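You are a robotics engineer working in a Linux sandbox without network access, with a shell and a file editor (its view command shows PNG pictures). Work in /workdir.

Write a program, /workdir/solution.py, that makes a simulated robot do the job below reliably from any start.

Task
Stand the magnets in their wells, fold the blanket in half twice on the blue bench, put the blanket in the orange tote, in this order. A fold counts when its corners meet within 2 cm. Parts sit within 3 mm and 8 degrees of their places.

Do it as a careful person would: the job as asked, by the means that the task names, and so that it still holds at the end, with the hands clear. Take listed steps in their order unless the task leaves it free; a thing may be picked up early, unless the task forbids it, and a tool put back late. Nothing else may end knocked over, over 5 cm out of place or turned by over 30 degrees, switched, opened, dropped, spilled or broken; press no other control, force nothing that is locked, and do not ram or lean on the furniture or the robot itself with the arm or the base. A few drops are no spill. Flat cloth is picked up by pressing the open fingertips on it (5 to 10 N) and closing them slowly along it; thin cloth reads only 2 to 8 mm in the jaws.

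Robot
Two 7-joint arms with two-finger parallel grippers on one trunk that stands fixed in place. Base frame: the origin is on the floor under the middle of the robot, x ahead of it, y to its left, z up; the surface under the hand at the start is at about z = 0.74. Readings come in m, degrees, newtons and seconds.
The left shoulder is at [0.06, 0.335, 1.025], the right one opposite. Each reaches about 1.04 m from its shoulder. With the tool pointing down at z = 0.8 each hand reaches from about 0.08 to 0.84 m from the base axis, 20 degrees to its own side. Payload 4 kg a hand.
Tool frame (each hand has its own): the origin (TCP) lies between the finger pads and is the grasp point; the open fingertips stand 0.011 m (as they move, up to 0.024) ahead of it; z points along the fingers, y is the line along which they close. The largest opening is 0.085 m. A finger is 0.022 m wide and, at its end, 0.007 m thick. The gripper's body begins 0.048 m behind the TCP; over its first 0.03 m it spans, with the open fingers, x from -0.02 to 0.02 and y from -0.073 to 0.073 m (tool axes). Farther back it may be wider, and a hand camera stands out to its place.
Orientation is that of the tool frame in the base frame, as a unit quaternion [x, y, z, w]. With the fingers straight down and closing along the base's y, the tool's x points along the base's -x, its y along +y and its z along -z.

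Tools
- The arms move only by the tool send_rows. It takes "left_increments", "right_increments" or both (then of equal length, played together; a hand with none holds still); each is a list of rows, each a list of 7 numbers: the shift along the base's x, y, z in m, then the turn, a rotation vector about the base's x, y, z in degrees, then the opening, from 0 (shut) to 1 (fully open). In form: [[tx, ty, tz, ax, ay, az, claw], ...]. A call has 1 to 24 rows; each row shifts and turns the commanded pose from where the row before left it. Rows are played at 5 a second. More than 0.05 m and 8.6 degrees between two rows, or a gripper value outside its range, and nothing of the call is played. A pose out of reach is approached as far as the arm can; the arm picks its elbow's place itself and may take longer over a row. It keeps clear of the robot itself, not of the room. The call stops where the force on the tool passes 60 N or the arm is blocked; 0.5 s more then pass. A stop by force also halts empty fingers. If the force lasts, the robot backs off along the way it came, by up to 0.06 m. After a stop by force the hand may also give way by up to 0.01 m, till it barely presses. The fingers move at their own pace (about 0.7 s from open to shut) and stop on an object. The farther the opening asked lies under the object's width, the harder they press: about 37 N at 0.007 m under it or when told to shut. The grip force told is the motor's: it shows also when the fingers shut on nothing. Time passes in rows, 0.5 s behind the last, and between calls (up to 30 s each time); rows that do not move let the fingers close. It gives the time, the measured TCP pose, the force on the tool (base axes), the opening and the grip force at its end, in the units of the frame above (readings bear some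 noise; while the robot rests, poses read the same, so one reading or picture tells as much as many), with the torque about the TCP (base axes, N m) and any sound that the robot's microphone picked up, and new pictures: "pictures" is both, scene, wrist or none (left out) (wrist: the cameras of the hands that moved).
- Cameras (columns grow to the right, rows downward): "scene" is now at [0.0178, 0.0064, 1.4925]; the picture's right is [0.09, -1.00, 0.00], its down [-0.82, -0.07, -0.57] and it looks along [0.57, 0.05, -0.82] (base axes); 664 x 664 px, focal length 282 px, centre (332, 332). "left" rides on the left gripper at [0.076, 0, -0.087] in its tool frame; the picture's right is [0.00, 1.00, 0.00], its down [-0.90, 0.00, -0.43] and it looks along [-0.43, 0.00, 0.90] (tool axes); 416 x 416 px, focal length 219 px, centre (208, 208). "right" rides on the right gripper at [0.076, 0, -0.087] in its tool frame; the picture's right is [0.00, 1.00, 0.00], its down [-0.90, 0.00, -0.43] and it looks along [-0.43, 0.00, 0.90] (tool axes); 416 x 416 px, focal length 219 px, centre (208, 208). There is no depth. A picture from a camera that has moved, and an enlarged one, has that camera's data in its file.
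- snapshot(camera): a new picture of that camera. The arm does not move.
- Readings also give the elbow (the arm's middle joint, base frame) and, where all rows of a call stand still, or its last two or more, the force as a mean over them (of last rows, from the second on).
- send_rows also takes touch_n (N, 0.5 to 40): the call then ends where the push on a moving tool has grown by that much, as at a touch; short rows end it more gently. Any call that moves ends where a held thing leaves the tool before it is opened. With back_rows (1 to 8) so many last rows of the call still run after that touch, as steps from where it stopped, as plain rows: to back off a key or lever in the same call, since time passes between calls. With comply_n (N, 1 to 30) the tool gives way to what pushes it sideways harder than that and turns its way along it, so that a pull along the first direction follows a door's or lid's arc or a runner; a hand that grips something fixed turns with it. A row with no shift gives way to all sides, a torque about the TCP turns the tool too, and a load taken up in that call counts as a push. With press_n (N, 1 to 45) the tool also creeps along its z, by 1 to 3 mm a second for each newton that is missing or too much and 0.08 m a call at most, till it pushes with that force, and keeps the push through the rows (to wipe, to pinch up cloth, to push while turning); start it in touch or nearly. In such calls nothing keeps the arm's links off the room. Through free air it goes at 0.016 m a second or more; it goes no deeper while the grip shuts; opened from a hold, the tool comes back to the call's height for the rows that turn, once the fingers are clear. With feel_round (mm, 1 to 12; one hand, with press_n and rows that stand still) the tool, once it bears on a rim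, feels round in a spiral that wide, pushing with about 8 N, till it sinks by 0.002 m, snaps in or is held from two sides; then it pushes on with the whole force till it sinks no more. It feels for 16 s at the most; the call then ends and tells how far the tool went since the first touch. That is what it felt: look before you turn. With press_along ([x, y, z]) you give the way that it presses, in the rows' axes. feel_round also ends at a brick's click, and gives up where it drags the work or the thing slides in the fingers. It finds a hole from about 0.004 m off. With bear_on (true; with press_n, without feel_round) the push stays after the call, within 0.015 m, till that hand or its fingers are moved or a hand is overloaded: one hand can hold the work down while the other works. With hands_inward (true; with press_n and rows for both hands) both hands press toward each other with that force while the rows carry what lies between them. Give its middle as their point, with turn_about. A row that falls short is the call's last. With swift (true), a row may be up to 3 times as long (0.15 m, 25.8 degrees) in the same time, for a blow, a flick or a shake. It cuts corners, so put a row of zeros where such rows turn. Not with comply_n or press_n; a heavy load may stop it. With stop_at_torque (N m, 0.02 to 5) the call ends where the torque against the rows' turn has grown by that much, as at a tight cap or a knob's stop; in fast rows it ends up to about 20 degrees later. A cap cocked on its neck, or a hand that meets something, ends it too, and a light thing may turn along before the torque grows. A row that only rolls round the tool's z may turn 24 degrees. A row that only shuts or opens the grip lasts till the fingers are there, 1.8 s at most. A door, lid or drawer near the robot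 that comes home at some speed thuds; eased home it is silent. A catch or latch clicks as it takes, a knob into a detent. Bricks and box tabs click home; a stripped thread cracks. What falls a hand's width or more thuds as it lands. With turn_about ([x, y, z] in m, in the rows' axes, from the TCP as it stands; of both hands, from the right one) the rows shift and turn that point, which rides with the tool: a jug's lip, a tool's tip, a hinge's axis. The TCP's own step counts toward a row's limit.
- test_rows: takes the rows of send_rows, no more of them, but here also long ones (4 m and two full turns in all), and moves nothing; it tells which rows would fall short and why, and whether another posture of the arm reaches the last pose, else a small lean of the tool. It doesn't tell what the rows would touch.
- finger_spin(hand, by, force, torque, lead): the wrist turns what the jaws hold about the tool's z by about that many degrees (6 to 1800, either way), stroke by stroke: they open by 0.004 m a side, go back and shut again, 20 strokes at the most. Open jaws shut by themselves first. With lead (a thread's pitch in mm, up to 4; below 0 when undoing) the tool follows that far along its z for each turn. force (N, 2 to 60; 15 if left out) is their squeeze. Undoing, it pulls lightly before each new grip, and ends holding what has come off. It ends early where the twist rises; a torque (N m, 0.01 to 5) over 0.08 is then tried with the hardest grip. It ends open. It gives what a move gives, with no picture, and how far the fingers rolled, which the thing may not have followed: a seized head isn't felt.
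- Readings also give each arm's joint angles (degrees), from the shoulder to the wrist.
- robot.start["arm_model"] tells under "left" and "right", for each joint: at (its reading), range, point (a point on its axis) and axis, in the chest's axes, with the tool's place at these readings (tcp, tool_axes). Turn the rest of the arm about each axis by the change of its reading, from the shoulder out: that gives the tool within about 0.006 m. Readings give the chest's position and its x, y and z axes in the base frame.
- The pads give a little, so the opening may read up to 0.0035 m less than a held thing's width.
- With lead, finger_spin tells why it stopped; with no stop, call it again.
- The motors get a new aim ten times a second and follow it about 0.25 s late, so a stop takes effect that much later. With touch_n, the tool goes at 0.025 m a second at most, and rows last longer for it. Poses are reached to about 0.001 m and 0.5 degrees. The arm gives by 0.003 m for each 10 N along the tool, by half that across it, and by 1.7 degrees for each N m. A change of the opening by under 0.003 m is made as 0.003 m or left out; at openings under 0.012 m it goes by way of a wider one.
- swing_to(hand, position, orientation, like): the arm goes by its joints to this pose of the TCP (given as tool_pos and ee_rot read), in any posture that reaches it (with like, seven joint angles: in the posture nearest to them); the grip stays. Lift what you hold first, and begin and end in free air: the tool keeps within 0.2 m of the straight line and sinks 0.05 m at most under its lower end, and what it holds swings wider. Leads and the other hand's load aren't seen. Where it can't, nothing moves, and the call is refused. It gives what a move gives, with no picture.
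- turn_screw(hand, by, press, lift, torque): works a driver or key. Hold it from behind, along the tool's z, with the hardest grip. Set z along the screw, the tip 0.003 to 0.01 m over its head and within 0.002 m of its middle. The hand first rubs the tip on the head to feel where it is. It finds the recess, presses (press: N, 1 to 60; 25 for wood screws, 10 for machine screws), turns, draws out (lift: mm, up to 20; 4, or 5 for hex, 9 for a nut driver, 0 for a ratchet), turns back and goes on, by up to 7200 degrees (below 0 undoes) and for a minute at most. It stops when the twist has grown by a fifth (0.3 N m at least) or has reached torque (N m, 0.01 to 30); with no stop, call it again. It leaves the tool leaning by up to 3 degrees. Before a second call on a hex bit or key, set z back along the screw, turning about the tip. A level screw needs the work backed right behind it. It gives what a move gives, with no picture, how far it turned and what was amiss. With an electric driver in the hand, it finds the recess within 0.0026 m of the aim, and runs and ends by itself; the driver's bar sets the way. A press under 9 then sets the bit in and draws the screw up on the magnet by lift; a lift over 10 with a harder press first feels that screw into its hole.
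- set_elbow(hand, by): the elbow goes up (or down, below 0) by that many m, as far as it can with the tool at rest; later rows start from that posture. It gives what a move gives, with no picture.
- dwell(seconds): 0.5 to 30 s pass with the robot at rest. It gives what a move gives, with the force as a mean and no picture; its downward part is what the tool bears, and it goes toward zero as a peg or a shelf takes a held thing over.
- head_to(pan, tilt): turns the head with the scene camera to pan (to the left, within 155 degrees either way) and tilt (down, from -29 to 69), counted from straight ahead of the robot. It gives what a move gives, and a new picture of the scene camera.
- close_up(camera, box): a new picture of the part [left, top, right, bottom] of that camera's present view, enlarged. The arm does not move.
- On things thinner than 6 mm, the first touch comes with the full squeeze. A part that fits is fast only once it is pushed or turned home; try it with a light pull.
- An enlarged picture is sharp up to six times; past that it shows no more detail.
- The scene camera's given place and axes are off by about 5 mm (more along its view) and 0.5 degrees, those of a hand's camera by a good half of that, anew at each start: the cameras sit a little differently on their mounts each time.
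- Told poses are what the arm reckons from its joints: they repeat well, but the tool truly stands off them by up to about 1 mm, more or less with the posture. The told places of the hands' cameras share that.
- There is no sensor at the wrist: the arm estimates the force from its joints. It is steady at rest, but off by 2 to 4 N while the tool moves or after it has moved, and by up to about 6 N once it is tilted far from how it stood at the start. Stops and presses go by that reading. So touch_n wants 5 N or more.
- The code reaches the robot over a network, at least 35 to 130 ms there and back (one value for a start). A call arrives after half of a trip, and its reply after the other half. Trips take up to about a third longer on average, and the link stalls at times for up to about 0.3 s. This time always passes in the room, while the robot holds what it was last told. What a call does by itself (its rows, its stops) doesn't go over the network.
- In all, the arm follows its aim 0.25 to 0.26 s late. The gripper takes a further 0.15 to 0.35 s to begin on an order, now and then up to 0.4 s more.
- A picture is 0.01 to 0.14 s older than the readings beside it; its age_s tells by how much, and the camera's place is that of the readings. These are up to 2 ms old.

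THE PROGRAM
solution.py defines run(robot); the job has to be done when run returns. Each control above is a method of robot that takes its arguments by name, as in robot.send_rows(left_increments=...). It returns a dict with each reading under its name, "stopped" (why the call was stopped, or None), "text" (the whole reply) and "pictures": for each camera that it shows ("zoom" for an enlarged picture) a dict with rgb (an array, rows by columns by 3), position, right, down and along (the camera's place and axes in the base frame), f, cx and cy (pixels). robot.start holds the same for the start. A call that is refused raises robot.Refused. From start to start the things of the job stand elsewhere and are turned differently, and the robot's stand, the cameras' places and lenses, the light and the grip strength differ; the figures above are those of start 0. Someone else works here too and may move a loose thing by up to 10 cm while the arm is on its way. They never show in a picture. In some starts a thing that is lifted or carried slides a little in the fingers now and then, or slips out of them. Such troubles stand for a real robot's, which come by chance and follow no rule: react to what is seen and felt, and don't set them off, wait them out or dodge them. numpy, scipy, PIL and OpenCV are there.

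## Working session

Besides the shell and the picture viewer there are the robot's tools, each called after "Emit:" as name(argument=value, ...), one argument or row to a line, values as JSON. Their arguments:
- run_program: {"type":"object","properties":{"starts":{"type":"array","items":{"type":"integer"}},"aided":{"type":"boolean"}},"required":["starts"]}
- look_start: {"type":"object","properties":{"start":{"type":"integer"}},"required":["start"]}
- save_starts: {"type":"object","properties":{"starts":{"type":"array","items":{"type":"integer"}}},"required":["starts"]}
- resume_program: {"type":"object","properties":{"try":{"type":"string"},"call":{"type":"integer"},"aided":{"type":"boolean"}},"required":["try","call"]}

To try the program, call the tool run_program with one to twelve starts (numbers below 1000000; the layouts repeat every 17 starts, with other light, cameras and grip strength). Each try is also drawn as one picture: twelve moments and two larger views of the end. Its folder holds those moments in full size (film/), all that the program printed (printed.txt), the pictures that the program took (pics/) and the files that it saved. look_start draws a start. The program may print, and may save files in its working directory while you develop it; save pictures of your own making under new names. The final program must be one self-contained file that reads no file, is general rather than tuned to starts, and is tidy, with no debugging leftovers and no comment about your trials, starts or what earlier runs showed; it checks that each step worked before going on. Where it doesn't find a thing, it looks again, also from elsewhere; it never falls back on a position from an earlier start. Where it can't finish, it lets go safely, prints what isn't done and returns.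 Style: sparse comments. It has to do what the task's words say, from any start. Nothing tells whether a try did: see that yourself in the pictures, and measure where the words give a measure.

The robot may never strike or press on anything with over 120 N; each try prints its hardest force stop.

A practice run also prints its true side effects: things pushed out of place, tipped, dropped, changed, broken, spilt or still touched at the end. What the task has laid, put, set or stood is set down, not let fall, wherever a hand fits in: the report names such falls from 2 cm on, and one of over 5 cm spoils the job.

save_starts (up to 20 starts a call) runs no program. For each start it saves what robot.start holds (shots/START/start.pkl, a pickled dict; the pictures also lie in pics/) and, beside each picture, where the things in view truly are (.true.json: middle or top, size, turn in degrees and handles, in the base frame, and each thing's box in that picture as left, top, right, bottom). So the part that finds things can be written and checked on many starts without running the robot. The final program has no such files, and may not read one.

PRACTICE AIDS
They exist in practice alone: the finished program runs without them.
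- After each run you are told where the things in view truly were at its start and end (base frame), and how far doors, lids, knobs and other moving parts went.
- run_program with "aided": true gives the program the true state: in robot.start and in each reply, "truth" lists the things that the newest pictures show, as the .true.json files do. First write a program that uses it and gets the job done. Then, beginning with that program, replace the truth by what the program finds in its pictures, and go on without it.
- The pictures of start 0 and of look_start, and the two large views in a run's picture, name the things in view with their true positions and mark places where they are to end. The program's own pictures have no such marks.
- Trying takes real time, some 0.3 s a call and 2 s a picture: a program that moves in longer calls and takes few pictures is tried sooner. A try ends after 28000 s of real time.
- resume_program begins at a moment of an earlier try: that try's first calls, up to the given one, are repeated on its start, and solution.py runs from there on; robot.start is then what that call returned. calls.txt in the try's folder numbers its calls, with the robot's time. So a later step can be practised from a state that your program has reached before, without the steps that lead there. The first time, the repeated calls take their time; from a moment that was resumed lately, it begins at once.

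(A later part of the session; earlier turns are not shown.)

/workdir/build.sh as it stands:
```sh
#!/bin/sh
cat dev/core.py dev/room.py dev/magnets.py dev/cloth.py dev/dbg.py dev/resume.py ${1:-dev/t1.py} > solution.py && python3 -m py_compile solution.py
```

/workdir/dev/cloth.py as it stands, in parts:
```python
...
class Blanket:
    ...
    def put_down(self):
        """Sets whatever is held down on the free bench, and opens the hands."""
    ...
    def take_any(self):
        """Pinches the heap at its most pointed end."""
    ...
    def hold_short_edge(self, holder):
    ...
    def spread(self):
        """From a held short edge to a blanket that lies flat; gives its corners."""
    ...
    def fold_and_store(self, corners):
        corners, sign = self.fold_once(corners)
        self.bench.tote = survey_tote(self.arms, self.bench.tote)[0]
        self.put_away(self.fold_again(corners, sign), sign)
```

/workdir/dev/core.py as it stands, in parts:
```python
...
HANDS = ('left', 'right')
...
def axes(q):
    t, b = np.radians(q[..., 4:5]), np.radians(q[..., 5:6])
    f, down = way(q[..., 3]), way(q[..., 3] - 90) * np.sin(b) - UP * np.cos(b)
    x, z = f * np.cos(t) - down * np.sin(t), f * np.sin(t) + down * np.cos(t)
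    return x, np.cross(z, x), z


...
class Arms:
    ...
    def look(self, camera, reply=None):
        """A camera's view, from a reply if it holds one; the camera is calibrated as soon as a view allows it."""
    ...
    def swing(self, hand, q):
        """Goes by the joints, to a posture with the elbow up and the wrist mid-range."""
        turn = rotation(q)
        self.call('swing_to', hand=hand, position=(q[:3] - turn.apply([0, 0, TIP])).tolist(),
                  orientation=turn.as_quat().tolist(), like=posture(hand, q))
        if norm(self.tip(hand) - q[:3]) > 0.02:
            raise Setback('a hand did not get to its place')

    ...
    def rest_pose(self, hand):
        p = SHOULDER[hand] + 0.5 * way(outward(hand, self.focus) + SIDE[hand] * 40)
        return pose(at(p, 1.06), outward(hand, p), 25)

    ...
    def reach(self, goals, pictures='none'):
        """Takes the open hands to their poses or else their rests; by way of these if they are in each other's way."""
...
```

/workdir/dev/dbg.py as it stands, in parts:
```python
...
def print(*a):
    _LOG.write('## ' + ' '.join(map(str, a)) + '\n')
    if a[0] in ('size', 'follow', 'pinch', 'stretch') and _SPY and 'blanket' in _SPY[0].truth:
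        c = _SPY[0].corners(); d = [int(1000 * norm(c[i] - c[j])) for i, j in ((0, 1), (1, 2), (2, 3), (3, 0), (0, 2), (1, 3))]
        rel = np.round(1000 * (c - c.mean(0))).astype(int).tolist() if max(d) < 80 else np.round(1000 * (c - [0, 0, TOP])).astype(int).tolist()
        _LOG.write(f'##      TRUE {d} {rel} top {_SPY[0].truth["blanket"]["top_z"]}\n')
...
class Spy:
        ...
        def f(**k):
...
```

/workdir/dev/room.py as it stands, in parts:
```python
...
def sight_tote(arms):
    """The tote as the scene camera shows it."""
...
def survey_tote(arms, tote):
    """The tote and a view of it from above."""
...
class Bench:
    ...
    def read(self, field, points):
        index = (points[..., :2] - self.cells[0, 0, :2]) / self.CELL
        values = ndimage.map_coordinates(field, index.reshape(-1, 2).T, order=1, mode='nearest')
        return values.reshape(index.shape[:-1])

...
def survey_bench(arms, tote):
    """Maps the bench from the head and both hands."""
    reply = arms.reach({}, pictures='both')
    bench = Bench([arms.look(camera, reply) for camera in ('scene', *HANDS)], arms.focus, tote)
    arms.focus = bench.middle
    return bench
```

```bash
cd /workdir && sed -n 1,300p dev/cloth.py
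```

```text
# ---------------------------------------------------------------- the blanket: shapes

SHORT, LONG = 0.355, 0.475
DIAGONAL = math.hypot(SHORT, LONG)
HANG_Z, CATCH_Z, CATCH_TILT = 1.52, 0.985, 95
JAWS, INSET, BEND, FOUR_PLIES = 0.058, 0.026, 0.003, 0.0034
RIDGE, LOOP, ROLL = 0.02, 0.053, 0.038  # cloth in the fingers: first fold, second fold, packet


def shortfall(opening):
    """How far the open fingertips stand behind the shut ones."""
    return 0.0134 * (opening / STROKE) ** 2.7


def trail(f, sign, length, taken, clear=0.025, last=0.015):
    """Stations that draw a hanging piece out flat round a frame's origin; `taken` of its length is in the fingers."""
    hang = length - taken
    path = ((-0.07, hang + clear), (0.07, hang - 0.055), (hang - 0.011, last + 0.026), (hang - 0.005, last))
    return [f.shifted(sign * (a - length / 2), up) for a, up in path]


def haul(edge, hang):
    """Stations that lower a hanging piece before the bench's edge and draw it up over that."""
    return [edge.shifted(a, up) for a, up in ((-0.04, hang + 0.04), (-0.04, 0.04), (0.02, 0.03), (hang + 0.03, 0.015))]


def crease(corners, trust=(1, 1)):
    """The line that best mirrors each side's two corners onto each other, and the width across."""
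    left, right = corners.mean(1)
    f = line(left, right)

    def misfit(x):
        g = Frame(f(x[0]), f.az + x[1])
        return [t * e for t, (a, b) in zip(trust, corners) for e in ((a + b - 2 * g.origin) @ g.ahead, (a - b) @ g.left)]

    shift, turn = optimize.least_squares(misfit, [0, 0], x_scale=[0.001, 0.2], gtol=1e-14).x
    return Frame(f(shift), f.az + turn), norm(left - right)


def crossing(f, g):
    """Where the crosswise axes of two frames meet."""
    return f(0, g.local(f.origin)[0] / -(f.left @ g.ahead))


class Outline:
    """The blanket as one picture shows it, laid onto the bench top."""
    CELL = 0.0015

    def __init__(self, view, bench, centre, radius=0.45, z=TOP + 0.002):
        cells = grid(at(centre, z), radius, self.CELL)
        warm, green = view.sample((view.r - view.b) / (view.r + view.b), cells), view.sample(view.g / view.r, cells, 1)
        cloth = (warm > 0.06) & (green > 0.68) & (view.sample(view.r, cells) > 35) & (bench.read(bench.space, cells) > -0.03)
        ring = next(iter(rings(ndimage.binary_opening(cloth, np.ones((3, 3))))), None)
        if ring is None or cv2.contourArea(ring) * self.CELL ** 2 < 0.001:
            raise Setback('the blanket is not in view')
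        self.view = view
        self.inside = at(cells[filled(ring, cloth)], TOP)
        self.rim = at(cells[ring[:, 1], ring[:, 0]], TOP)
        backdrop = ndimage.binary_dilation((warm < -0.04) | (green < 0.62), np.ones((3, 3)), 4)
        self.clear = self.rim[backdrop[ring[:, 1], ring[:, 0]]]
        self.centre = self.inside.mean(0)

    def lobe(self, point, radius=0.04):
        """The share of a disc round a rim point that is cloth, and the way into the cloth."""
        near = self.inside[norm(self.inside - point) < radius]
        return len(near) * self.CELL ** 2 / (math.pi * radius ** 2), unit(near.mean(0) - point)

    def corner(self, toward):
        """The corner that stands out most that way, the way into it, and whether it lies flat and square."""
        index = (self.rim @ toward).argmax()
        tip = self.rim[index]
        ring = np.roll(self.rim, -index, 0)
        a, b = line(ring[35], ring[4]), line(ring[-35], ring[-4])
        if abs(a.left @ b.left) < 0.35 and self.view.shows(tip) and norm(crossing(a, b) - tip) < 0.008:
            return crossing(a, b), unit(a.left + b.left), True
        return tip, self.lobe(tip)[1], False

    def edge(self, f, offsets, reach=0.04):
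        """The straight edge near a frame's crosswise axis between two offsets, and how far the rim strays from it."""
        ahead, left = f.local(self.clear)
        near = (abs(ahead) < reach) & (left > min(offsets)) & (left < max(offsets))
        if near.sum() * self.CELL < 0.03:
            raise Setback('an edge of the blanket is not where it should be')
        fit = optimize.least_squares(lambda x: x[0] + x[1] * left[near] - ahead[near], [np.median(ahead[near]), 0],
                                     x_scale=[0.001, 0.01], loss='soft_l1', f_scale=0.001, gtol=1e-14)
        return Frame(f(fit.x[0]), f.az - math.degrees(fit.x[1])), np.percentile(abs(fit.fun), 90)

    def corners(self, az):
        """Where the four edges meet, by side (left, right) and end (ahead, behind), and how ragged the edges are."""
        centre, _, turn = cv2.minAreaRect(self.rim[:, :2].astype(np.float32))
        edges = []
        for quarter in (0, 180, 90, -90):
            f = Frame(np.r_[centre, TOP], az + wrap(4 * (turn - az)) / 4 + quarter)
            ahead, left = f.local(self.rim)
            edges.append(self.edge(f.shifted(ahead.max()), 0.75 * np.array([left.min(), left.max()])))
        frames, strays = zip(*edges)
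        return np.array([[crossing(side, end) for end in frames[:2]] for side in frames[2:]]), np.array(strays)


# ---------------------------------------------------------------- the blanket: where to work

class Layout:
    """Chooses places and hand poses that both arms reach with ease."""

    def __init__(self, bench):
        self.bench = bench
        self.plan_hanging()
        self.plan_flaps()
        self.plan_sheet()

    def frames(self, footprint, count=500):
        """Frames in which the points (ahead, left, margin) lie on free bench."""
        spots = self.bench.spots
        turns = self.bench.front.az + np.arange(-120, 121, 7.5)
        turns = turns[abs(wrap(turns - heading(self.bench.middle) / 2)) < 70]
        every = Frame(np.repeat(spots, len(turns), 0), np.tile(turns, len(spots)))
        lack = np.max([margin - self.bench.room(every(a, s)) for a, s, margin in footprint], 0)
        fitting = np.flatnonzero(lack <= max(np.sort(lack)[10], 0))
        near = norm(every.origin[fitting, :2]) < norm(every.origin[fitting, :2]).min() + 0.2
        return every[np.random.default_rng(0).permutation(fitting[near])[:count]]

    def plan_hanging(self):
        """A place over the free bench where either hand can hold the blanket up for the other."""
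        spots = self.bench.spots[self.bench.room(self.bench.spots) > 0.13][::3]
        total = 2 * np.maximum(0.2 - self.bench.room(spots), 0)
        holds, takes = {}, {}
        turns = self.bench.front.az + np.arange(-67.5, 68, 7.5)
        for h in HANDS:
            holds[h], cost = easiest(h, at(spots, HANG_Z), tilt=70, tilts=(50, 120), swing=60)
            q = pose(at(spots, CATCH_Z)[:, None], turns, CATCH_TILT)
            _, y, z = axes(q)
            effort = np.max([strain(h, moved(q, d)) for d in (0.05 * z, -0.17 * z + 0.06 * y, -0.17 * z - 0.06 * y)], 0)
            effort += (wrap(turns - outward(h, spots)[:, None] + SIDE[h] * 20) / 150) ** 2
            takes[h] = turns[effort.argmin(1)]
            total += cost + effort.min(1)
        best = total.argmin()
        self.axis = spots[best]
        self.hold_pose = {h: holds[h][best] for h in HANDS}
        self.take_heading = {h: takes[h][best] for h in HANDS}

    def plan_flaps(self):
        """Where to lay the blanket when it hangs from its diagonal, and which hand then keeps its corner."""
        f = self.frames([(a, s * w, m) for s in (1, -1)
                         for a, w, m in ((0, 0.27, 0.02), (0, 0.17, 0.04), (0, 0.06, 0.04), (0.24, 0.12, 0.06))])
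        cost = sum(easiest(h, f(a, SIDE[h] * 0.27, up), tilts=tilts)[1] for h in HANDS
                   for a, up, tilts in ((0.3, 0.25, (20, 70)), (0, 0.06, (0, 40))))
        picking = np.array([easiest(OTHER[h], f(0.22, SIDE[h] * 0.08))[1] for h in HANDS])
        best = (cost + 2 * picking.min(0)).argmin()
        self.flaps, self.keeper = f[best], HANDS[picking[:, best].argmin()]

    def plan_sheet(self):
        """Where to draw the blanket out flat, toward the robot."""
        f = self.frames([(a * LONG / 2, s * SHORT / 2, 0.02) for s in (1, 0, -1) for a in (1.2, 0.3, -0.3, -1)], 300)
        cost = self.effort(self.spreading(f, SHORT - 0.06)) + 2 * self.astride(f, SHORT)[1]
        self.sheet = f[(cost + abs(f.az - self.bench.front.az) / 200).argmin()]

    def hazard(self, poses):
        """A cost for hands that come near each other or the things on the bench."""
        low = sum(np.maximum(0.01 - self.bench.headroom(balls(h, poses[h])[..., 1:8, :], RADII[1:8]), 0) for h in HANDS)
        return (np.maximum(0.06 - clearance(poses), 0) / 0.04) ** 2 + (low / 0.01) ** 2

    def pair(self, options):
        """The best of both hands' choices taken together, and its cost."""
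        (a, left), (b, right) = (options[h] for h in HANDS)
        cost = left[..., :, None] + right[..., None, :] + self.hazard({'left': a[..., :, None, :], 'right': b[..., None, :, :]})
        cost = cost.reshape(left.shape[:-1] + (-1,))
        i, j = np.divmod(cost.argmin(-1), right.shape[-1])
        return {'left': pick(a, i), 'right': pick(b, j)}, cost.min(-1)

    def effort(self, track):
        """A quick estimate of a track's cost."""
        return sum(sum(c.min(-1) for _, c in options.values())
                   + np.minimum(self.hazard({h: pick(q, c.argmin(-1)) for h, (q, c) in options.items()}), 1)
                   for options in track)

    def astride(self, f, width):
        """The best poses for pinching the two ends of a crease, and their cost."""
        turns, leans = np.repeat([-90, 90], 7), np.tile(np.arange(-20, 41, 10), 2)
        q = {h: pose(f(0, SIDE[h] * (width / 2 - INSET))[..., None, :], f.az[..., None] + turns, leans) for h in HANDS}
        return self.pair({h: (q[h], strain(h, q[h]) + ((leans - 5) / 60) ** 2) for h in HANDS})

    def spreading(self, f, width):
        """Both hands' choices on the way that lays the blanket down by a short edge."""
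        for g in trail(f, -1, LONG, 0.035, last=0.025):
            up = g.origin[..., 2].max() - TOP
            yield {h: choices(h, g(0, SIDE[h] * width / 2), g.az, 40 + 30 * up, (0, 55 + 90 * up), 45) for h in HANDS}

    def track(self, start, grips, stations):
        """Both hands' choices on the way that lifts a pinched line and takes it through the stations."""
        width = norm(grips['left'][:3] - grips['right'][:3])
        first = stations[0]
        lift = [Frame(at(start.origin + s * (first.origin - start.origin), TOP + r * (first.origin[..., 2] - TOP + 0.02)),
                      start.az + s * wrap(first.az - start.az)) for s, r in ((0.05, 0.5), (0.2, 1), (0.6, 1))]
        for g in lift + stations:
            up = g.origin[..., 2].max() - TOP
            options = {h: choices(h, g(0, SIDE[h] * width / 2), q[3] + g.az - start.az, q[4], (-20, 40 + 100 * up),
                                  roll=45 if up < 0.035 else 60) for h, q in grips.items()}
            yield {h: (q, cost + ((q[..., 4] - grips[h][4]) / 50) ** 2) for h, (q, cost) in options.items()}

    def into_tote(self, place, start, sign, length):
        """Stations that lay the packet across the tote."""
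        f = Frame(place.origin, place.az + math.copysign(90, wrap(start.az - place.az)))
        return trail(f.shifted(sign * 0.006, FLOOR), sign, length, ROLL, clear=0.05)

    def plan_folds(self, start, place):
        """Where at the bench's edge the first fold is drawn up; the second crease, and the way the packet is drawn."""
        edge, hang = self.bench.edge(SHORT / 2 + 0.02), LONG / 2 - RIDGE
        hauling = self.effort(self.track(start, self.astride(start, SHORT)[0], haul(edge, hang))) + norm(edge.origin - start.origin)
        plans = []
        for turn, sign in itertools.product((90, -90), (1, -1)):
            creases = Frame(edge(0.03 + LONG / 4), edge.az + turn)
            cost = hauling + sum(3 * self.astride(creases.shifted(sign * a), LONG / 2)[1] for a in (0, 0.08))
            f = creases[cost.argmin()]
            packing = self.track(f, self.astride(f, LONG / 2)[0], self.into_tote(place, f, sign, SHORT / 2))
            plans.append((cost.min() + sum(self.pair(options)[1] for options in packing), haul(edge[cost.argmin()], hang), f, sign))
        print('packing', [(round(float(c), 1), float(f.az), s) for c, _, f, s in plans])
        return min(plans, key=lambda plan: plan[0])[1:]


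# ---------------------------------------------------------------- the blanket: handling

class Blanket:
    def __init__(self, arms, bench, bed):
        self.arms, self.bench, self.layout = arms, bench, Layout(bench)
        self.bed = bed
        self.whereabouts = bench.heap

    def place(self):
        """The middle of the tote's large compartment."""
        return self.bench.tote.shifted(self.bed)

    def check_hold(self, *hands):
        if not all(self.arms.holds(h) for h in hands or HANDS):
            raise Setback('the blanket slipped out')

    def gather(self, poses, wide, narrow=0.012, above=0.04, drift=np.zeros(3)):
        """Presses the open fingertips on the cloth and draws them together along it; the hands go by drift meanwhile."""
        arms = self.arms
        for h in poses:
            arms.claw[h] = wide / STROKE
        arms.glide({h: [moved(q, (up + 0.00018 * abs(q[4])) * UP) for up in (above, 0.007 - shortfall(wide))]
                    for h, q in poses.items()})
        count = round((wide - narrow) / 0.006)
        widths = np.linspace(wide, narrow, count + 1)
        shifts = drift / count - 0.6 * np.diff(shortfall(widths))[:, None] * UP
        for rows in ([[0] * 6 + [wide / STROKE]] * 4, np.c_[shifts, np.zeros((count, 3)), widths[1:] / STROKE]):
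            arms.play({h: rows for h in poses}, press_n=8, press_along=[0, 0, -1])
        for h in poses:
            arms.claw[h] = narrow / STROKE
        print('pinch', [(arms.gap(h), arms.now[h + '_ft_force'][2]) for h in poses])

    def ease_off(self):
        self.arms.play({h: [[0, 0, 0.007, 0, 0, 0, self.arms.claw[h]]] for h in HANDS})

    def has_all_plies(self):
        self.arms.grip(HANDS, 0)
        print('pinch', [(self.arms.gap(h), self.arms.now[h + '_grasp_force']) for h in HANDS])
        return min(map(self.arms.gap, HANDS)) > FOUR_PLIES

    def lift(self, *hands):
        """Lifts what was pinched off the bench; tells whether it came along."""
        self.arms.play({h: [[0, 0, 0.012, 0, 0, 0, 0]] * 2 + [[0] * 7] for h in hands})
        return all(self.arms.holds(h) for h in hands)

    def pinch(self, hand, q, opening):
        self.gather({hand: q}, opening)
        self.arms.grip([hand], 0)
        return self.lift(hand)

    def carry(self, frame, width, stations, **options):
        """Moves both hands side by side through stations (ahead, up, tilt) of a frame."""
        ways = {h: [easiest(h, frame(a, SIDE[h] * width / 2, up), None, tilt, (0, 45 + min(200 * up, 55)))[0]
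                    for a, up, tilt in stations] for h in HANDS}
        self.arms.glide(ways, **options)
        self.check_hold()

    def follow(self, track):
        """Brings the hanging piece to rest at the first of four last stations, and lays it down through the others."""
        track = [self.layout.pair(options)[0] for options in track]
        for part, step, rest in ((track[:-3], 0.04, 3), (track[-3:], 0.028, 0)):
            self.arms.glide({h: [p[h] for p in part] for h in HANDS}, step=step, rest=rest)
            print('follow', [self.arms.gap(h) for h in HANDS])
            self.check_hold()

    def sweep_off(self, ahead, opening=0.026, rise=0.0):
        """Opens the fingers and brushes the gathered cloth down ahead of them."""
        arms = self.arms
        arms.grip(HANDS, opening)
        steps = (0.006 * UP + ahead / 3, (0.008 + rise) * UP + ahead, 0.08 * UP + ahead)
        arms.glide({h: [moved(arms.pose(h), d) for d in steps] for h in HANDS}, step=0.02)

    def span(self):
        return norm(self.arms.tip('left') - self.arms.tip('right'))

    def stretch(self, most):
        """Draws the hands apart until the cloth is taut; gives the span."""
        arms = self.arms
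        between = arms.tip('left') - arms.tip('right')
```

```bash
cd /workdir && sed -n 300,600p dev/cloth.py; cat dev/dbg.py dev/resume.py dev/t12.py dev/t20.py dev/t13.py; cat dev/lg.sh dev/sum.sh dev/off.py var.sh
```

```text
        between = arms.tip('left') - arms.tip('right')
        more = max(most - norm(between), 0.004) / 2 * unit(between)
        arms.glide({h: [moved(arms.pose(h), SIDE[h] * more)] for h in HANDS}, step=0.01, ease=False, touch_n=7)
        print('stretch', self.span())
        self.check_hold()
        return self.span()

    def put_down(self):
        """Sets whatever is held down on the free bench, and opens the hands."""
        arms = self.arms
        tips = {h: arms.tip(h) for h in HANDS if arms.holds(h)}
        try:
            if tips:
                middle = np.mean(list(tips.values()), 0)
                self.whereabouts = self.layout.axis
                for spot, up in ((middle, 0.45), (self.whereabouts, 0.45), (self.whereabouts, 0.06)):
                    arms.glide({h: [easiest(h, at(p - middle + spot, TOP + up), tilts=(0, 40 + 130 * up))[0]]
                                for h, p in tips.items()})
        finally:
            arms.grip(HANDS, max(JAWS, *map(arms.gap, HANDS)))
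            arms.rise(*HANDS)

    # From the heap to a short edge

    def take_any(self):
        """Pinches the heap at its most pointed end."""
        for attempt in range(4):
            outline = self.inspect(self.whereabouts, 0.33)
            self.whereabouts = outline.centre
            rim = outline.rim[::8]
            lobes = [outline.lobe(p) for p in rim]
            spots = rim + (0.03 + 0.012 * attempt) * np.array([inward for _, inward in lobes])
            hand = nearer(outline.centre)
            q, cost = easiest(hand, spots, swing=30)
            cost += 3 * np.array([share for share, _ in lobes]) - 2 * norm(rim - outline.centre)
            cost += (self.bench.read(self.bench.space, q) < 0.04) + 3 * (abs(self.bench.tote.outside(q)) < 0.05)
            self.arms.reach({hand: moved(q[cost.argmin()], 0.12 * UP)})
            if self.pinch(hand, q[cost.argmin()], JAWS + 0.008 * attempt):
                return hand
        raise Setback('could not pick up the blanket')

    def hoist(self, hand):
        arms = self.arms
        over = easiest(hand, at(arms.tip(hand), max(arms.tip(hand)[2], 1.2)), tilt=55, tilts=(0, 90))[0]
        arms.go(hand, over, self.layout.hold_pose[hand])
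        self.whereabouts = self.layout.axis
        self.check_hold(hand)

    def hanging_mask(self, view):
        labels, _ = ndimage.label(view.yellow())
        x = view.pixel(at(self.layout.axis, view.place[2] + 0.1))[0]
        strip = labels[:6, max(int(x) - 110, 0):int(x) + 110]
        counts = np.bincount(strip.ravel(), minlength=2)[1:]
        return ndimage.binary_dilation(np.isin(labels, 1 + np.flatnonzero(counts > 12)))

    def level_with_eye(self, taker):
        """Lowers the blanket until its end is level with the free hand's camera."""
        arms, holder = self.arms, OTHER[taker]
        for _ in range(5):
            view = arms.look(taker)
            rows, columns = np.nonzero(self.hanging_mask(view))
            rise = 0.14
            if len(rows) > 50:
                rays = view.ray(np.c_[columns, rows])
                rise = (rays[:, 2] / norm(rays[:, :2])).min() * norm((self.layout.axis - view.place)[:2])
            if abs(rise) < 0.012:
                return view
            arms.go(holder, moved(arms.pose(holder), -rise * UP), rest=2)
            self.check_hold(holder)
        raise Setback('the hanging blanket is not in view')

    def lowest_end(self, taker):
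        """The lowest end of the hanging blanket, carved out of two views from the side."""
        arms, axis = self.arms, self.layout.axis
        front = pose(at(axis, CATCH_Z), self.layout.take_heading[taker], CATCH_TILT)
        _, y, z = axes(front)
        first, second = (moved(front, -0.17 * z + SIDE[taker] * s * y) for s in (-0.06, 0.06))
        (arms.go if norm(arms.tip(taker) - first[:3]) < 0.2 else arms.swing)(taker, first)
        views = [self.level_with_eye(taker), arms.view_from(taker, second)]
        ticks = np.arange(-0.13, 0.131, 0.004)
        levels = views[0].place[2] + np.arange(-0.03, 0.06, 0.003)
        cells = at(axis, 0) + np.stack(np.meshgrid(ticks, ticks, levels), -1).reshape(-1, 3)
        for view in views:
            cells = cells[view.sample(self.hanging_mask(view), cells) > 0.5]
        if len(cells) < 30:
            raise Setback('the hanging blanket is not in view')
        low = np.sort(cells[:, 2])[2]
        end = cells[cells[:, 2] < low + 0.005].mean(0)
        for rise in (0.01, 0.02):
            layer = cells[(abs(cells[:, 2] - low - rise) < 0.004) & (norm((cells - end)[:, :2]) < 0.03)]
            end = layer.mean(0) if len(layer) else end
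        return at(end, low)

    def catch_lowest(self, taker):
        """Takes the lowest end with the free hand; gives the length that hung."""
        arms = self.arms
        for attempt in range(3):
            end = self.lowest_end(taker)
            print('end', end)
            q = pose(end + (0.022 + 0.008 * attempt) * UP, self.layout.take_heading[taker], CATCH_TILT)
            z = axes(q)[2]
            arms.go(taker, moved(q, -0.08 * z), moved(q, (0.025 + 0.012 * attempt) * z), step=0.03)
            arms.grip([taker], 0)
            if arms.holds(taker):
                return arms.tip(OTHER[taker])[2] - end[2]
            arms.grip([taker], STROKE)
            arms.go(taker, moved(q, -0.12 * z))
        raise Setback('could not catch the hanging end')

    def level(self, taker, width):
        """Brings the two held ends to the same height, side by side."""
        arms, holder = self.arms, OTHER[taker]
        f = Frame(self.layout.axis, self.bench.front.az + np.arange(-45.0, 46, 15))
        cost = sum(easiest(h, f(0, SIDE[h] * width / 2, 0.5), None, 55, (0, 90))[1] for h in HANDS)
        f = Frame(f.origin, f.az[(cost + ((f.az - self.layout.flaps.az) / 100) ** 2).argmin()])
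        near = {h: easiest(h, f(0, SIDE[h] * min(width / 2, 0.14), 0.5), None, 55, (0, 90))[0] for h in HANDS}
        arms.go(holder, near[holder])
        arms.swing(taker, near[taker])
        if not arms.at_ease(holder):
            arms.swing(holder, near[holder])
        self.carry(f, width, [(0, 0.5, 55)])

    def leave_to(self, holder):
        """The other hand lets go and gets out of the way."""
        arms, hand = self.arms, OTHER[holder]
        arms.grip([hand], STROKE)
        q = arms.pose(hand)
        arms.go(hand, moved(q, -0.05 * axes(q)[2]), moved(q, -0.05 * axes(q)[2] + 0.08 * way(q[3] + SIDE[hand] * 90)))

    def hold_diagonal(self, holder):
        """Hand over hand, by the lowest end, until two opposite corners are held."""
        for _ in range(5):
            taker = OTHER[holder]
            self.hoist(holder)
            length = self.catch_lowest(taker)
            print('length', length)
            likely = length > DIAGONAL - 0.155
            self.level(taker, length - 0.02 if likely else min(length - 0.06, 0.34))
            if likely and self.stretch(DIAGONAL + 0.015) > DIAGONAL - 0.08:
                return
            self.leave_to(taker)
            holder = taker
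        raise Setback('found no two opposite corners')

    def take_flap(self):
        """Lays the two free corners on the bench and changes one hand over to the one next to the other hand."""
        arms, f, keeper = self.arms, self.layout.flaps, self.layout.keeper
        picker, centre = OTHER[keeper], f(0.16, SIDE[keeper] * 0.02)
        self.carry(f, self.span() - 0.01, [(0.3, 0.27, 45), (0.27, 0.21, 40), (0.15, 0.15, 30), (0, 0.05, 25)], step=0.035)
        for _ in range(3):
            arms.grip([picker], STROKE)
            arms.rise(picker, z=0.9)
            if not arms.at_ease(picker):
                arms.swing(picker, arms.rest_pose(picker))
            outline = Outline(arms.view_from(picker, eye(picker, centre, 0.25)), self.bench, centre, 0.25)
            tip, inward, square = outline.corner(way(f.az + SIDE[keeper] * 25))
            print('flap', tip, inward, square, apart(tip, arms.tip(keeper)))
            if not square or apart(tip, arms.tip(keeper)) > SHORT + 0.005:
                break
            if self.pinch(picker, easiest(picker, tip + 0.028 * inward, heading(-inward), 15, swing=15)[0], 0.05):
                return True
        return False

    def hold_short_edge(self, holder):
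        arms = self.arms
        for _ in range(4):
            self.hold_diagonal(holder)
            holder = self.layout.keeper
            if self.take_flap():
                arms.glide({h: [moved(arms.pose(h), 0.12 * UP)] for h in HANDS})
                self.carry(self.layout.sheet, SHORT - 0.12, [(0, 0.53, 55)])
                if SHORT - 0.1 < self.stretch(SHORT + 0.015) < SHORT - 0.005:
                    return
                holder = OTHER[holder]
                self.leave_to(holder)
            else:
                arms.claw[OTHER[holder]] = 1.0
                arms.go(OTHER[holder], arms.rest_pose(OTHER[holder]))
        raise Setback('could not get hold of a short edge')

    # Folding

    def inspect(self, centre, height, z=TOP + 0.002):
        """The outline from above, by the hand that gets there more easily."""
        hand = nearer(at(centre, TOP + height))
        view = self.arms.view_at(hand, eye(hand, centre - 0.05 * way(outward(hand, centre)), height))
        return Outline(view, self.bench, centre, z=z)

    def measure(self, f, length, width, z=TOP + 0.002):
        """The corners of the piece, which must lie flat and be of the given size."""
        self.whereabouts = f.origin
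        corners, strays = self.inspect(f.origin, 0.1 + 0.45 * max(length, width), z).corners(f.az)
        lengths, widths = norm(corners[:, 0] - corners[:, 1]) - length, norm(corners[0] - corners[1]) - width
        print('size', 1000 * lengths, 1000 * widths, 1000 * strays, corners[..., :2].ravel())
        if max(abs(lengths).max(), abs(widths).max()) > 0.03:
            raise Setback('the blanket does not lie as it should')
        return corners

    def spread(self):
        """From a held short edge to a blanket that lies flat; gives its corners."""
        f = self.layout.sheet
        self.follow(self.layout.spreading(f, self.span() - 0.008))
        self.sweep_off(-0.02 * f.ahead, JAWS)
        corners = self.measure(f, LONG, SHORT)
        corners[:, 1] = corners[:, 0] + LONG * unit(corners[:, 1] - corners[:, 0])
        return corners

    def hover(self, f, width, height):
        """Takes both hands over the ends of a line; gives the outlines that they see."""
        reply = self.arms.reach({h: moved(q, height * UP) for h, q in self.layout.astride(f, width)[0].items()}, 'wrist')
        return [Outline(self.arms.look(h, reply), self.bench, f.origin, 0.35) for h in HANDS]

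    def refine(self, corners, ends):
        """The corners again, each side's as the hand over that side sees the given ends."""
        f, width = crease(corners)
        corners = corners.copy()
        for side, outline in enumerate(self.hover(f, width, 0.6 * norm(corners[0, 0] - corners[0, 1]) - 0.08)):
            inward = np.array([0.02, 0.11]) * (2 * side - 1)
            try:
                shifts = [outline.edge(Frame(corners[side, end], f.az), inward, 0.015)[0].origin - corners[side, end] for end in ends]
            except Setback:
                continue
            print('refine', side, [round(1000 * s @ f.ahead, 1) for s in shifts])
            corners[side] += shifts
        return corners

    def take_along(self, stations):
        """Lifts the pinched line, so that the plies hang together, and lays them down through the stations."""
        grips = {h: self.arms.pose(h) for h in HANDS}
        if not self.lift(*HANDS):
            raise Setback('could not pinch the crease')
        self.follow(self.layout.track(line(*(at(grips[h][:3], TOP) for h in HANDS)), grips, stations))

    def fold_once(self, corners):
        """Folds the long way, by the crease; gives the plan for the second fold."""
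        f, width = crease(self.refine(corners, [0]))
        stations, second, sign = self.layout.plan_folds(f, self.place())
        self.gather(self.layout.astride(f, width)[0], 0.042)
        self.arms.grip(HANDS, 0)
        self.take_along(stations)
        self.sweep_off(0.03 * stations[0].ahead)
        return self.measure(second, SHORT, LONG / 2), sign

    def fold_again(self, corners, sign):
        """Folds across the first fold; the ridge is gathered tall, so that the jaws hold both plies below its top."""
        arms = self.arms
        opener = HANDS[int((corners[0, 0] - corners[1, 0]) @ self.bench.ahead > 0)]
        f, width = crease(self.refine(corners, [0, 1]), [1 if h == opener else 0.4 for h in HANDS])
        grips = self.layout.astride(f.shifted(-sign * BEND), width)[0]
        self.gather(grips, 0.076, 0.03)
        self.ease_off()
        arms.grip(HANDS, 0.076)
        self.gather(grips, 0.076, 0.022, above=0.003)
        self.ease_off()
        if not self.has_all_plies():
            raise Setback('could not pinch both plies')
        packet = f.shifted(sign * 0.02)
        self.take_along(trail(packet, sign, SHORT / 2, LOOP))
        self.sweep_off(0.03 * sign * f.ahead, 0.035, 0.02)
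        return packet

    def take_packet(self, f, sign):
        """One finger of each hand holds the packet down, and the other rolls its crease up against that."""
        for _ in range(3):
            corners = self.measure(f, SHORT / 2 - 0.008, LONG / 2)
            ends = corners[:, int(sign > 0)]
            f, width = line(*corners.mean(1)), norm(ends[0] - ends[1])
            grips = self.layout.astride(line(*ends).shifted(sign * (0.124 + 0.031)), width)[0]
            for q in grips.values():
                q[5] = 2 * sign * (axes(q)[1] @ f.ahead) * -1
            self.arms.reach({h: moved(q, 0.07 * UP) for h, q in grips.items()})
            self.gather(grips, 0.062, 0.016, drift=-0.023 * sign * f.ahead)
            if self.has_all_plies():
                return f
            self.sweep_off(0.03 * sign * f.ahead, 0.035, 0.02)
        raise Setback('could not pick up the folded blanket')

    def put_away(self, packet, sign):
        stations = self.layout.into_tote(self.place(), self.take_packet(packet, sign), sign, SHORT / 2)
        self.take_along(stations)
        self.sweep_off(0.02 * sign * stations[0].ahead, 0.035, 0.02)
        self.measure(Frame(self.place().origin, stations[0].az), SHORT / 2 - 0.008, LONG / 2, TOP + FLOOR + 0.002)

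    def fold_and_store(self, corners):
        corners, sign = self.fold_once(corners)
        self.bench.tote = survey_tote(self.arms, self.bench.tote)[0]
        self.put_away(self.fold_again(corners, sign), sign)


import time as _time, traceback as _tb, builtins as _bi, json as _json
np.set_printoptions(precision=4, suppress=True, linewidth=220, legacy='1.25')
_LOG = open('log.txt', 'w', buffering=1)
def print(*a):
    _LOG.write('## ' + ' '.join(map(str, a)) + '\n')
    if a[0] in ('size', 'follow', 'pinch', 'stretch') and _SPY and 'blanket' in _SPY[0].truth:
        c = _SPY[0].corners(); d = [int(1000 * norm(c[i] - c[j])) for i, j in ((0, 1), (1, 2), (2, 3), (3, 0), (0, 2), (1, 3))]
        rel = np.round(1000 * (c - c.mean(0))).astype(int).tolist() if max(d) < 80 else np.round(1000 * (c - [0, 0, TOP])).astype(int).tolist()
        _LOG.write(f'##      TRUE {d} {rel} top {_SPY[0].truth["blanket"]["top_z"]}\n')
_SPY = []

class Spy:
    def __init__(s, robot):
        _SPY.append(s); s.r = robot; s.start = robot.start; s.Refused = robot.Refused; s.n = 0; s.truth = {}; s.note(robot.start); s.t0 = _time.time(); s.last = None
    def note(s, r):
        for t in r.get('truth') or []: s.truth[t['name']] = t
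    def corners(s): return np.array(s.truth['blanket']['own_corners'])
    def __getattr__(s, name):
        def f(**k):
            r = getattr(s.r, name)(**k); s.n += 1; s.note(r)
            who = '<'.join(x.name for x in _tb.extract_stack()[::-1] if x.name not in ('f', 'call', 'play', 'glide', 'go', '<module>', 'run', '<listcomp>', '<dictcomp>'))
            who = '<'.join(who.split('<')[:3])
            line = f'[{s.n}] {name} {who} t={r.get("time")} real={_time.time()-s.t0:.0f} {"+".join(r.get("pictures") or {})}'
            if 'time' in r:
                for h in HANDS:
                    if h + '_increments' in k or k.get('hand') == h:
                        tip = np.array(r[h + '_tool_pos']) + Rotation.from_quat(r[h + '_ee_rot']).apply([0, 0, TIP])
                        line += f' | {h[0]} {tip} F{r[h+"_ft_force"]} gap {r[h+"_finger_gap"]} g{r[h+"_grasp_force"]} q{np.round(r[h+"_joint angles"]).astype(int)}'
            _LOG.write(line + '\n')
            for l in r['text'].split('\n'):
                if not l.startswith(('left_', 'right_', 'time', 'chest', 'head pan', 'left joints', 'right joints', 'taken', 'stops so far')): _LOG.write('     > ' + l[:200] + '\n')
            if 'blanket' in s.truth and s.truth['blanket']['own_corners'] != s.last:
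                s.last = s.truth['blanket']['own_corners']
                _LOG.write(f'     c {s.last} open {s.truth["blanket"]["lies_open"]} top {s.truth["blanket"]["top_z"]}\n')
            return r
        return f


def resumed(robot, centre=(0.52, -0.265), az=0.0, claw=1.0):
    arms = Arms.__new__(Arms); arms.robot = robot; arms.now = robot.start; arms.claw = {h: claw for h in HANDS}; arms.gain = {}; arms.shift = {}
    tote = Tote.__new__(Tote); Frame.__init__(tote, np.array([*centre, TOP]), az); tote.length, tote.width = 0.345, 0.228
    bench = Bench.__new__(Bench); bench.tote = tote
    bench.cells = cells = grid(tote(0.1, 0.4), Bench.RADIUS, Bench.CELL)
    u, v = tote.local(cells)
    bench.space = np.minimum.reduce([u + 0.21, 0.42 - u, v + 0.21, 0.71 - v]); bench.clutter = np.maximum(0.71 - v, 0)
    bench.heap = tote(0.05, 0.42); bench.front = Frame(tote(-0.21, 0.3), az); bench.ahead = bench.front.ahead
    spots = cells[::3, ::3].reshape(-1, 3)
    bench.spots = spots[(bench.room(spots) > 0.012) & (norm(spots - bench.heap) < 0.55)]
    bench.middle = bench.spots[bench.room(bench.spots).argmax()]
    arms.focus = bench.middle
    return arms, bench

mm = lambda x: np.round(1000 * np.array(x)).astype(int).tolist()
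def state(robot, arms, name, g):
    c = robot.corners(); d = c - c.mean(0)
    print(name, mm(np.c_[d @ g.ahead, d @ g.left, d[:, 2]]), 'worst', mm(max(norm(p - q) for p in c for q in c)), 'mid', mm(c.mean(0)), [arms.gap(h) for h in HANDS], robot.truth['blanket']['top_z'], robot.truth['blanket']['lies_open'])

def run(robot):
    robot = Spy(robot)
    try:
        arms = Arms(robot)
        for h in HANDS: arms.swing(h, arms.rest_pose(h))
        for h in HANDS: arms.look(h)
        m = Magnets(arms, sight_tote(arms))
        print('rough', m.tote.origin, m.tote.az, m.tote.length, m.tote.width, robot.truth.get('tote'))
        print('RESULT', m.stand())
        bench = survey_bench(arms, m.tote)
        print('bench', bench.front.az, m.tote.local(bench.front.origin), m.tote.local(bench.middle), bench.room(bench.middle), m.tote.local(bench.heap))
    except Exception:
        print(_tb.format_exc())
        arms.look('scene')

def run(robot):
    robot = Spy(robot)
    try:
        arms, bench = resumed(robot, claw=1.0)
        b = Blanket(arms, bench, 0.0275)
        arms.rise(*HANDS)
        corners = b.measure(Frame(np.array([0.56, 0.08, TOP]), 0.0), LONG, SHORT)
        corners[:, 1] = corners[:, 0] + LONG * unit(corners[:, 1] - corners[:, 0])
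        b.fold_and_store(corners)
    except Exception:
        print(_tb.format_exc())
        arms.look('scene')

def run(robot):
    robot = Spy(robot)
    try:
        arms = Arms.__new__(Arms); arms.robot = robot; arms.now = robot.start; arms.claw = {h: 1.0 for h in HANDS}; arms.gain = {}; arms.shift = {}
        arms.focus = np.array([0.73, 0.16, TOP])
        tote = Tote.__new__(Tote); Frame.__init__(tote, np.array([0.62, -0.065, TOP]), 0); tote.length, tote.width = 0.345, 0.228
        m = Magnets(arms, tote); m.seats = [(-0.1455, 0.0438 * k) for k in (0, 1, 2)]
        print('RESULT', m.stand())
    except Exception:
        print(_tb.format_exc())
        arms.look('scene')
#!/bin/sh
sed -e 's/send_rows //; s/<_run_code//; s/<_run_module_as_main//; s/real=[0-9]*//; s/ q\[[^]]*\]//g; s/np.float64//g; s/array//g; s/F\[[^]]*\] //g' runs/$1*/log.txt | cut -c1-${2:-170}
#!/bin/sh
# usage: sum.sh run-prefix
for d in runs/$1_start*; do echo "== $d"; grep -E '^## |Setback|Error|out of reach' $d/log.txt | grep -v -E '^## (Trace|plan)|raise ' | cut -c1-${2:-200}; done
import sys, json, time, pickle, glob
exec(''.join(open(f'/workdir/dev/{f}.py').read() for f in ('core','room','magnets','cloth')))
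from PIL import Image
np.set_printoptions(precision=4,suppress=True,linewidth=200,legacy='1.25')
def start(s): return pickle.load(open(f'/workdir/shots/{s}/start.pkl','rb'))
def truth(s,cam='scene'):
    d=json.load(open(f'/workdir/shots/{s}/pics/000_{cam}.true.json')); return d if isinstance(d,list) else d['things']
def load(png):
    d=json.load(open(png[:-4]+'.json')); d['rgb']=np.array(Image.open(png).convert('RGB')); return d
def balanced(p): return View(p, View(p).white_balance())
def tool_of(p, hand='right'):
    S=start(0); q=S['pictures'][hand]; R0=Rotation.from_quat(S[hand+'_ee_rot']).as_matrix()
    A0=np.array([q['right'],q['down'],q['along']]); A=np.array([p['right'],p['down'],p['along']])
    R=A.T@A0@R0; off=R0.T@(np.array(q['position'])-S[hand+'_tool_pos'])
    return np.array(p['position'])-R@off, Rotation.from_matrix(R)
def calibrated(run, hand='right'):
    fs=sorted(glob.glob(f'{run}/pics/*_{hand}.png'))[1:]
    gain=View(load(fs[0])).white_balance(); sh=[]
    for f in fs:
        p=load(f); x=View(p).mount_error(*tool_of(p,hand),0.0852)
        if x is not None: sh.append(x)
    return fs,gain,np.array(sh)
#!/bin/sh
sed "s/KKK/$2/" $1 > /tmp/var.py && ./build.sh /tmp/var.py; date
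```

```bash
cd /workdir && python3 - <<'E'
s=open('dev/cloth.py').read()
s=s.replace("q[5] = 2 * sign * (axes(q)[1] @ f.ahead) * -1","q[5] = -2 * sign * (axes(q)[1] @ f.ahead)")
open('dev/cloth.py','w').write(s)
E
cat > dev/t28.py <<'E'

def run(robot):
    robot = Spy(robot)
    try:
        arms = Arms(robot)
        for h in HANDS: arms.swing(h, arms.rest_pose(h))
        for h in HANDS: arms.look(h)
        tote = survey_tote(arms, sight_tote(arms))[0]
        b = Blanket(arms, survey_bench(arms, tote), 0.0275)
        for attempt in range(3):
            try:
                b.hold_short_edge(b.take_any())
                print('STAGE edge', arms.now['time'])
                corners = b.spread()
                print('STAGE flat', arms.now['time'])
                b.fold_and_store(corners)
                print('STAGE done', arms.now['time'])
                arms.reach({})
                break
            except Setback as e:
                print('SETBACK', e, arms.now['time'], '<'.join(x.name for x in _tb.extract_tb(e.__traceback__)[::-1]))
                arms.look('scene')
                if arms.now['time'] > 200: break
                b.put_down()
    except Exception:
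        print(_tb.format_exc())
        arms.look('scene')
E
./build.sh dev/t28.py
```

```text
(no output)
```

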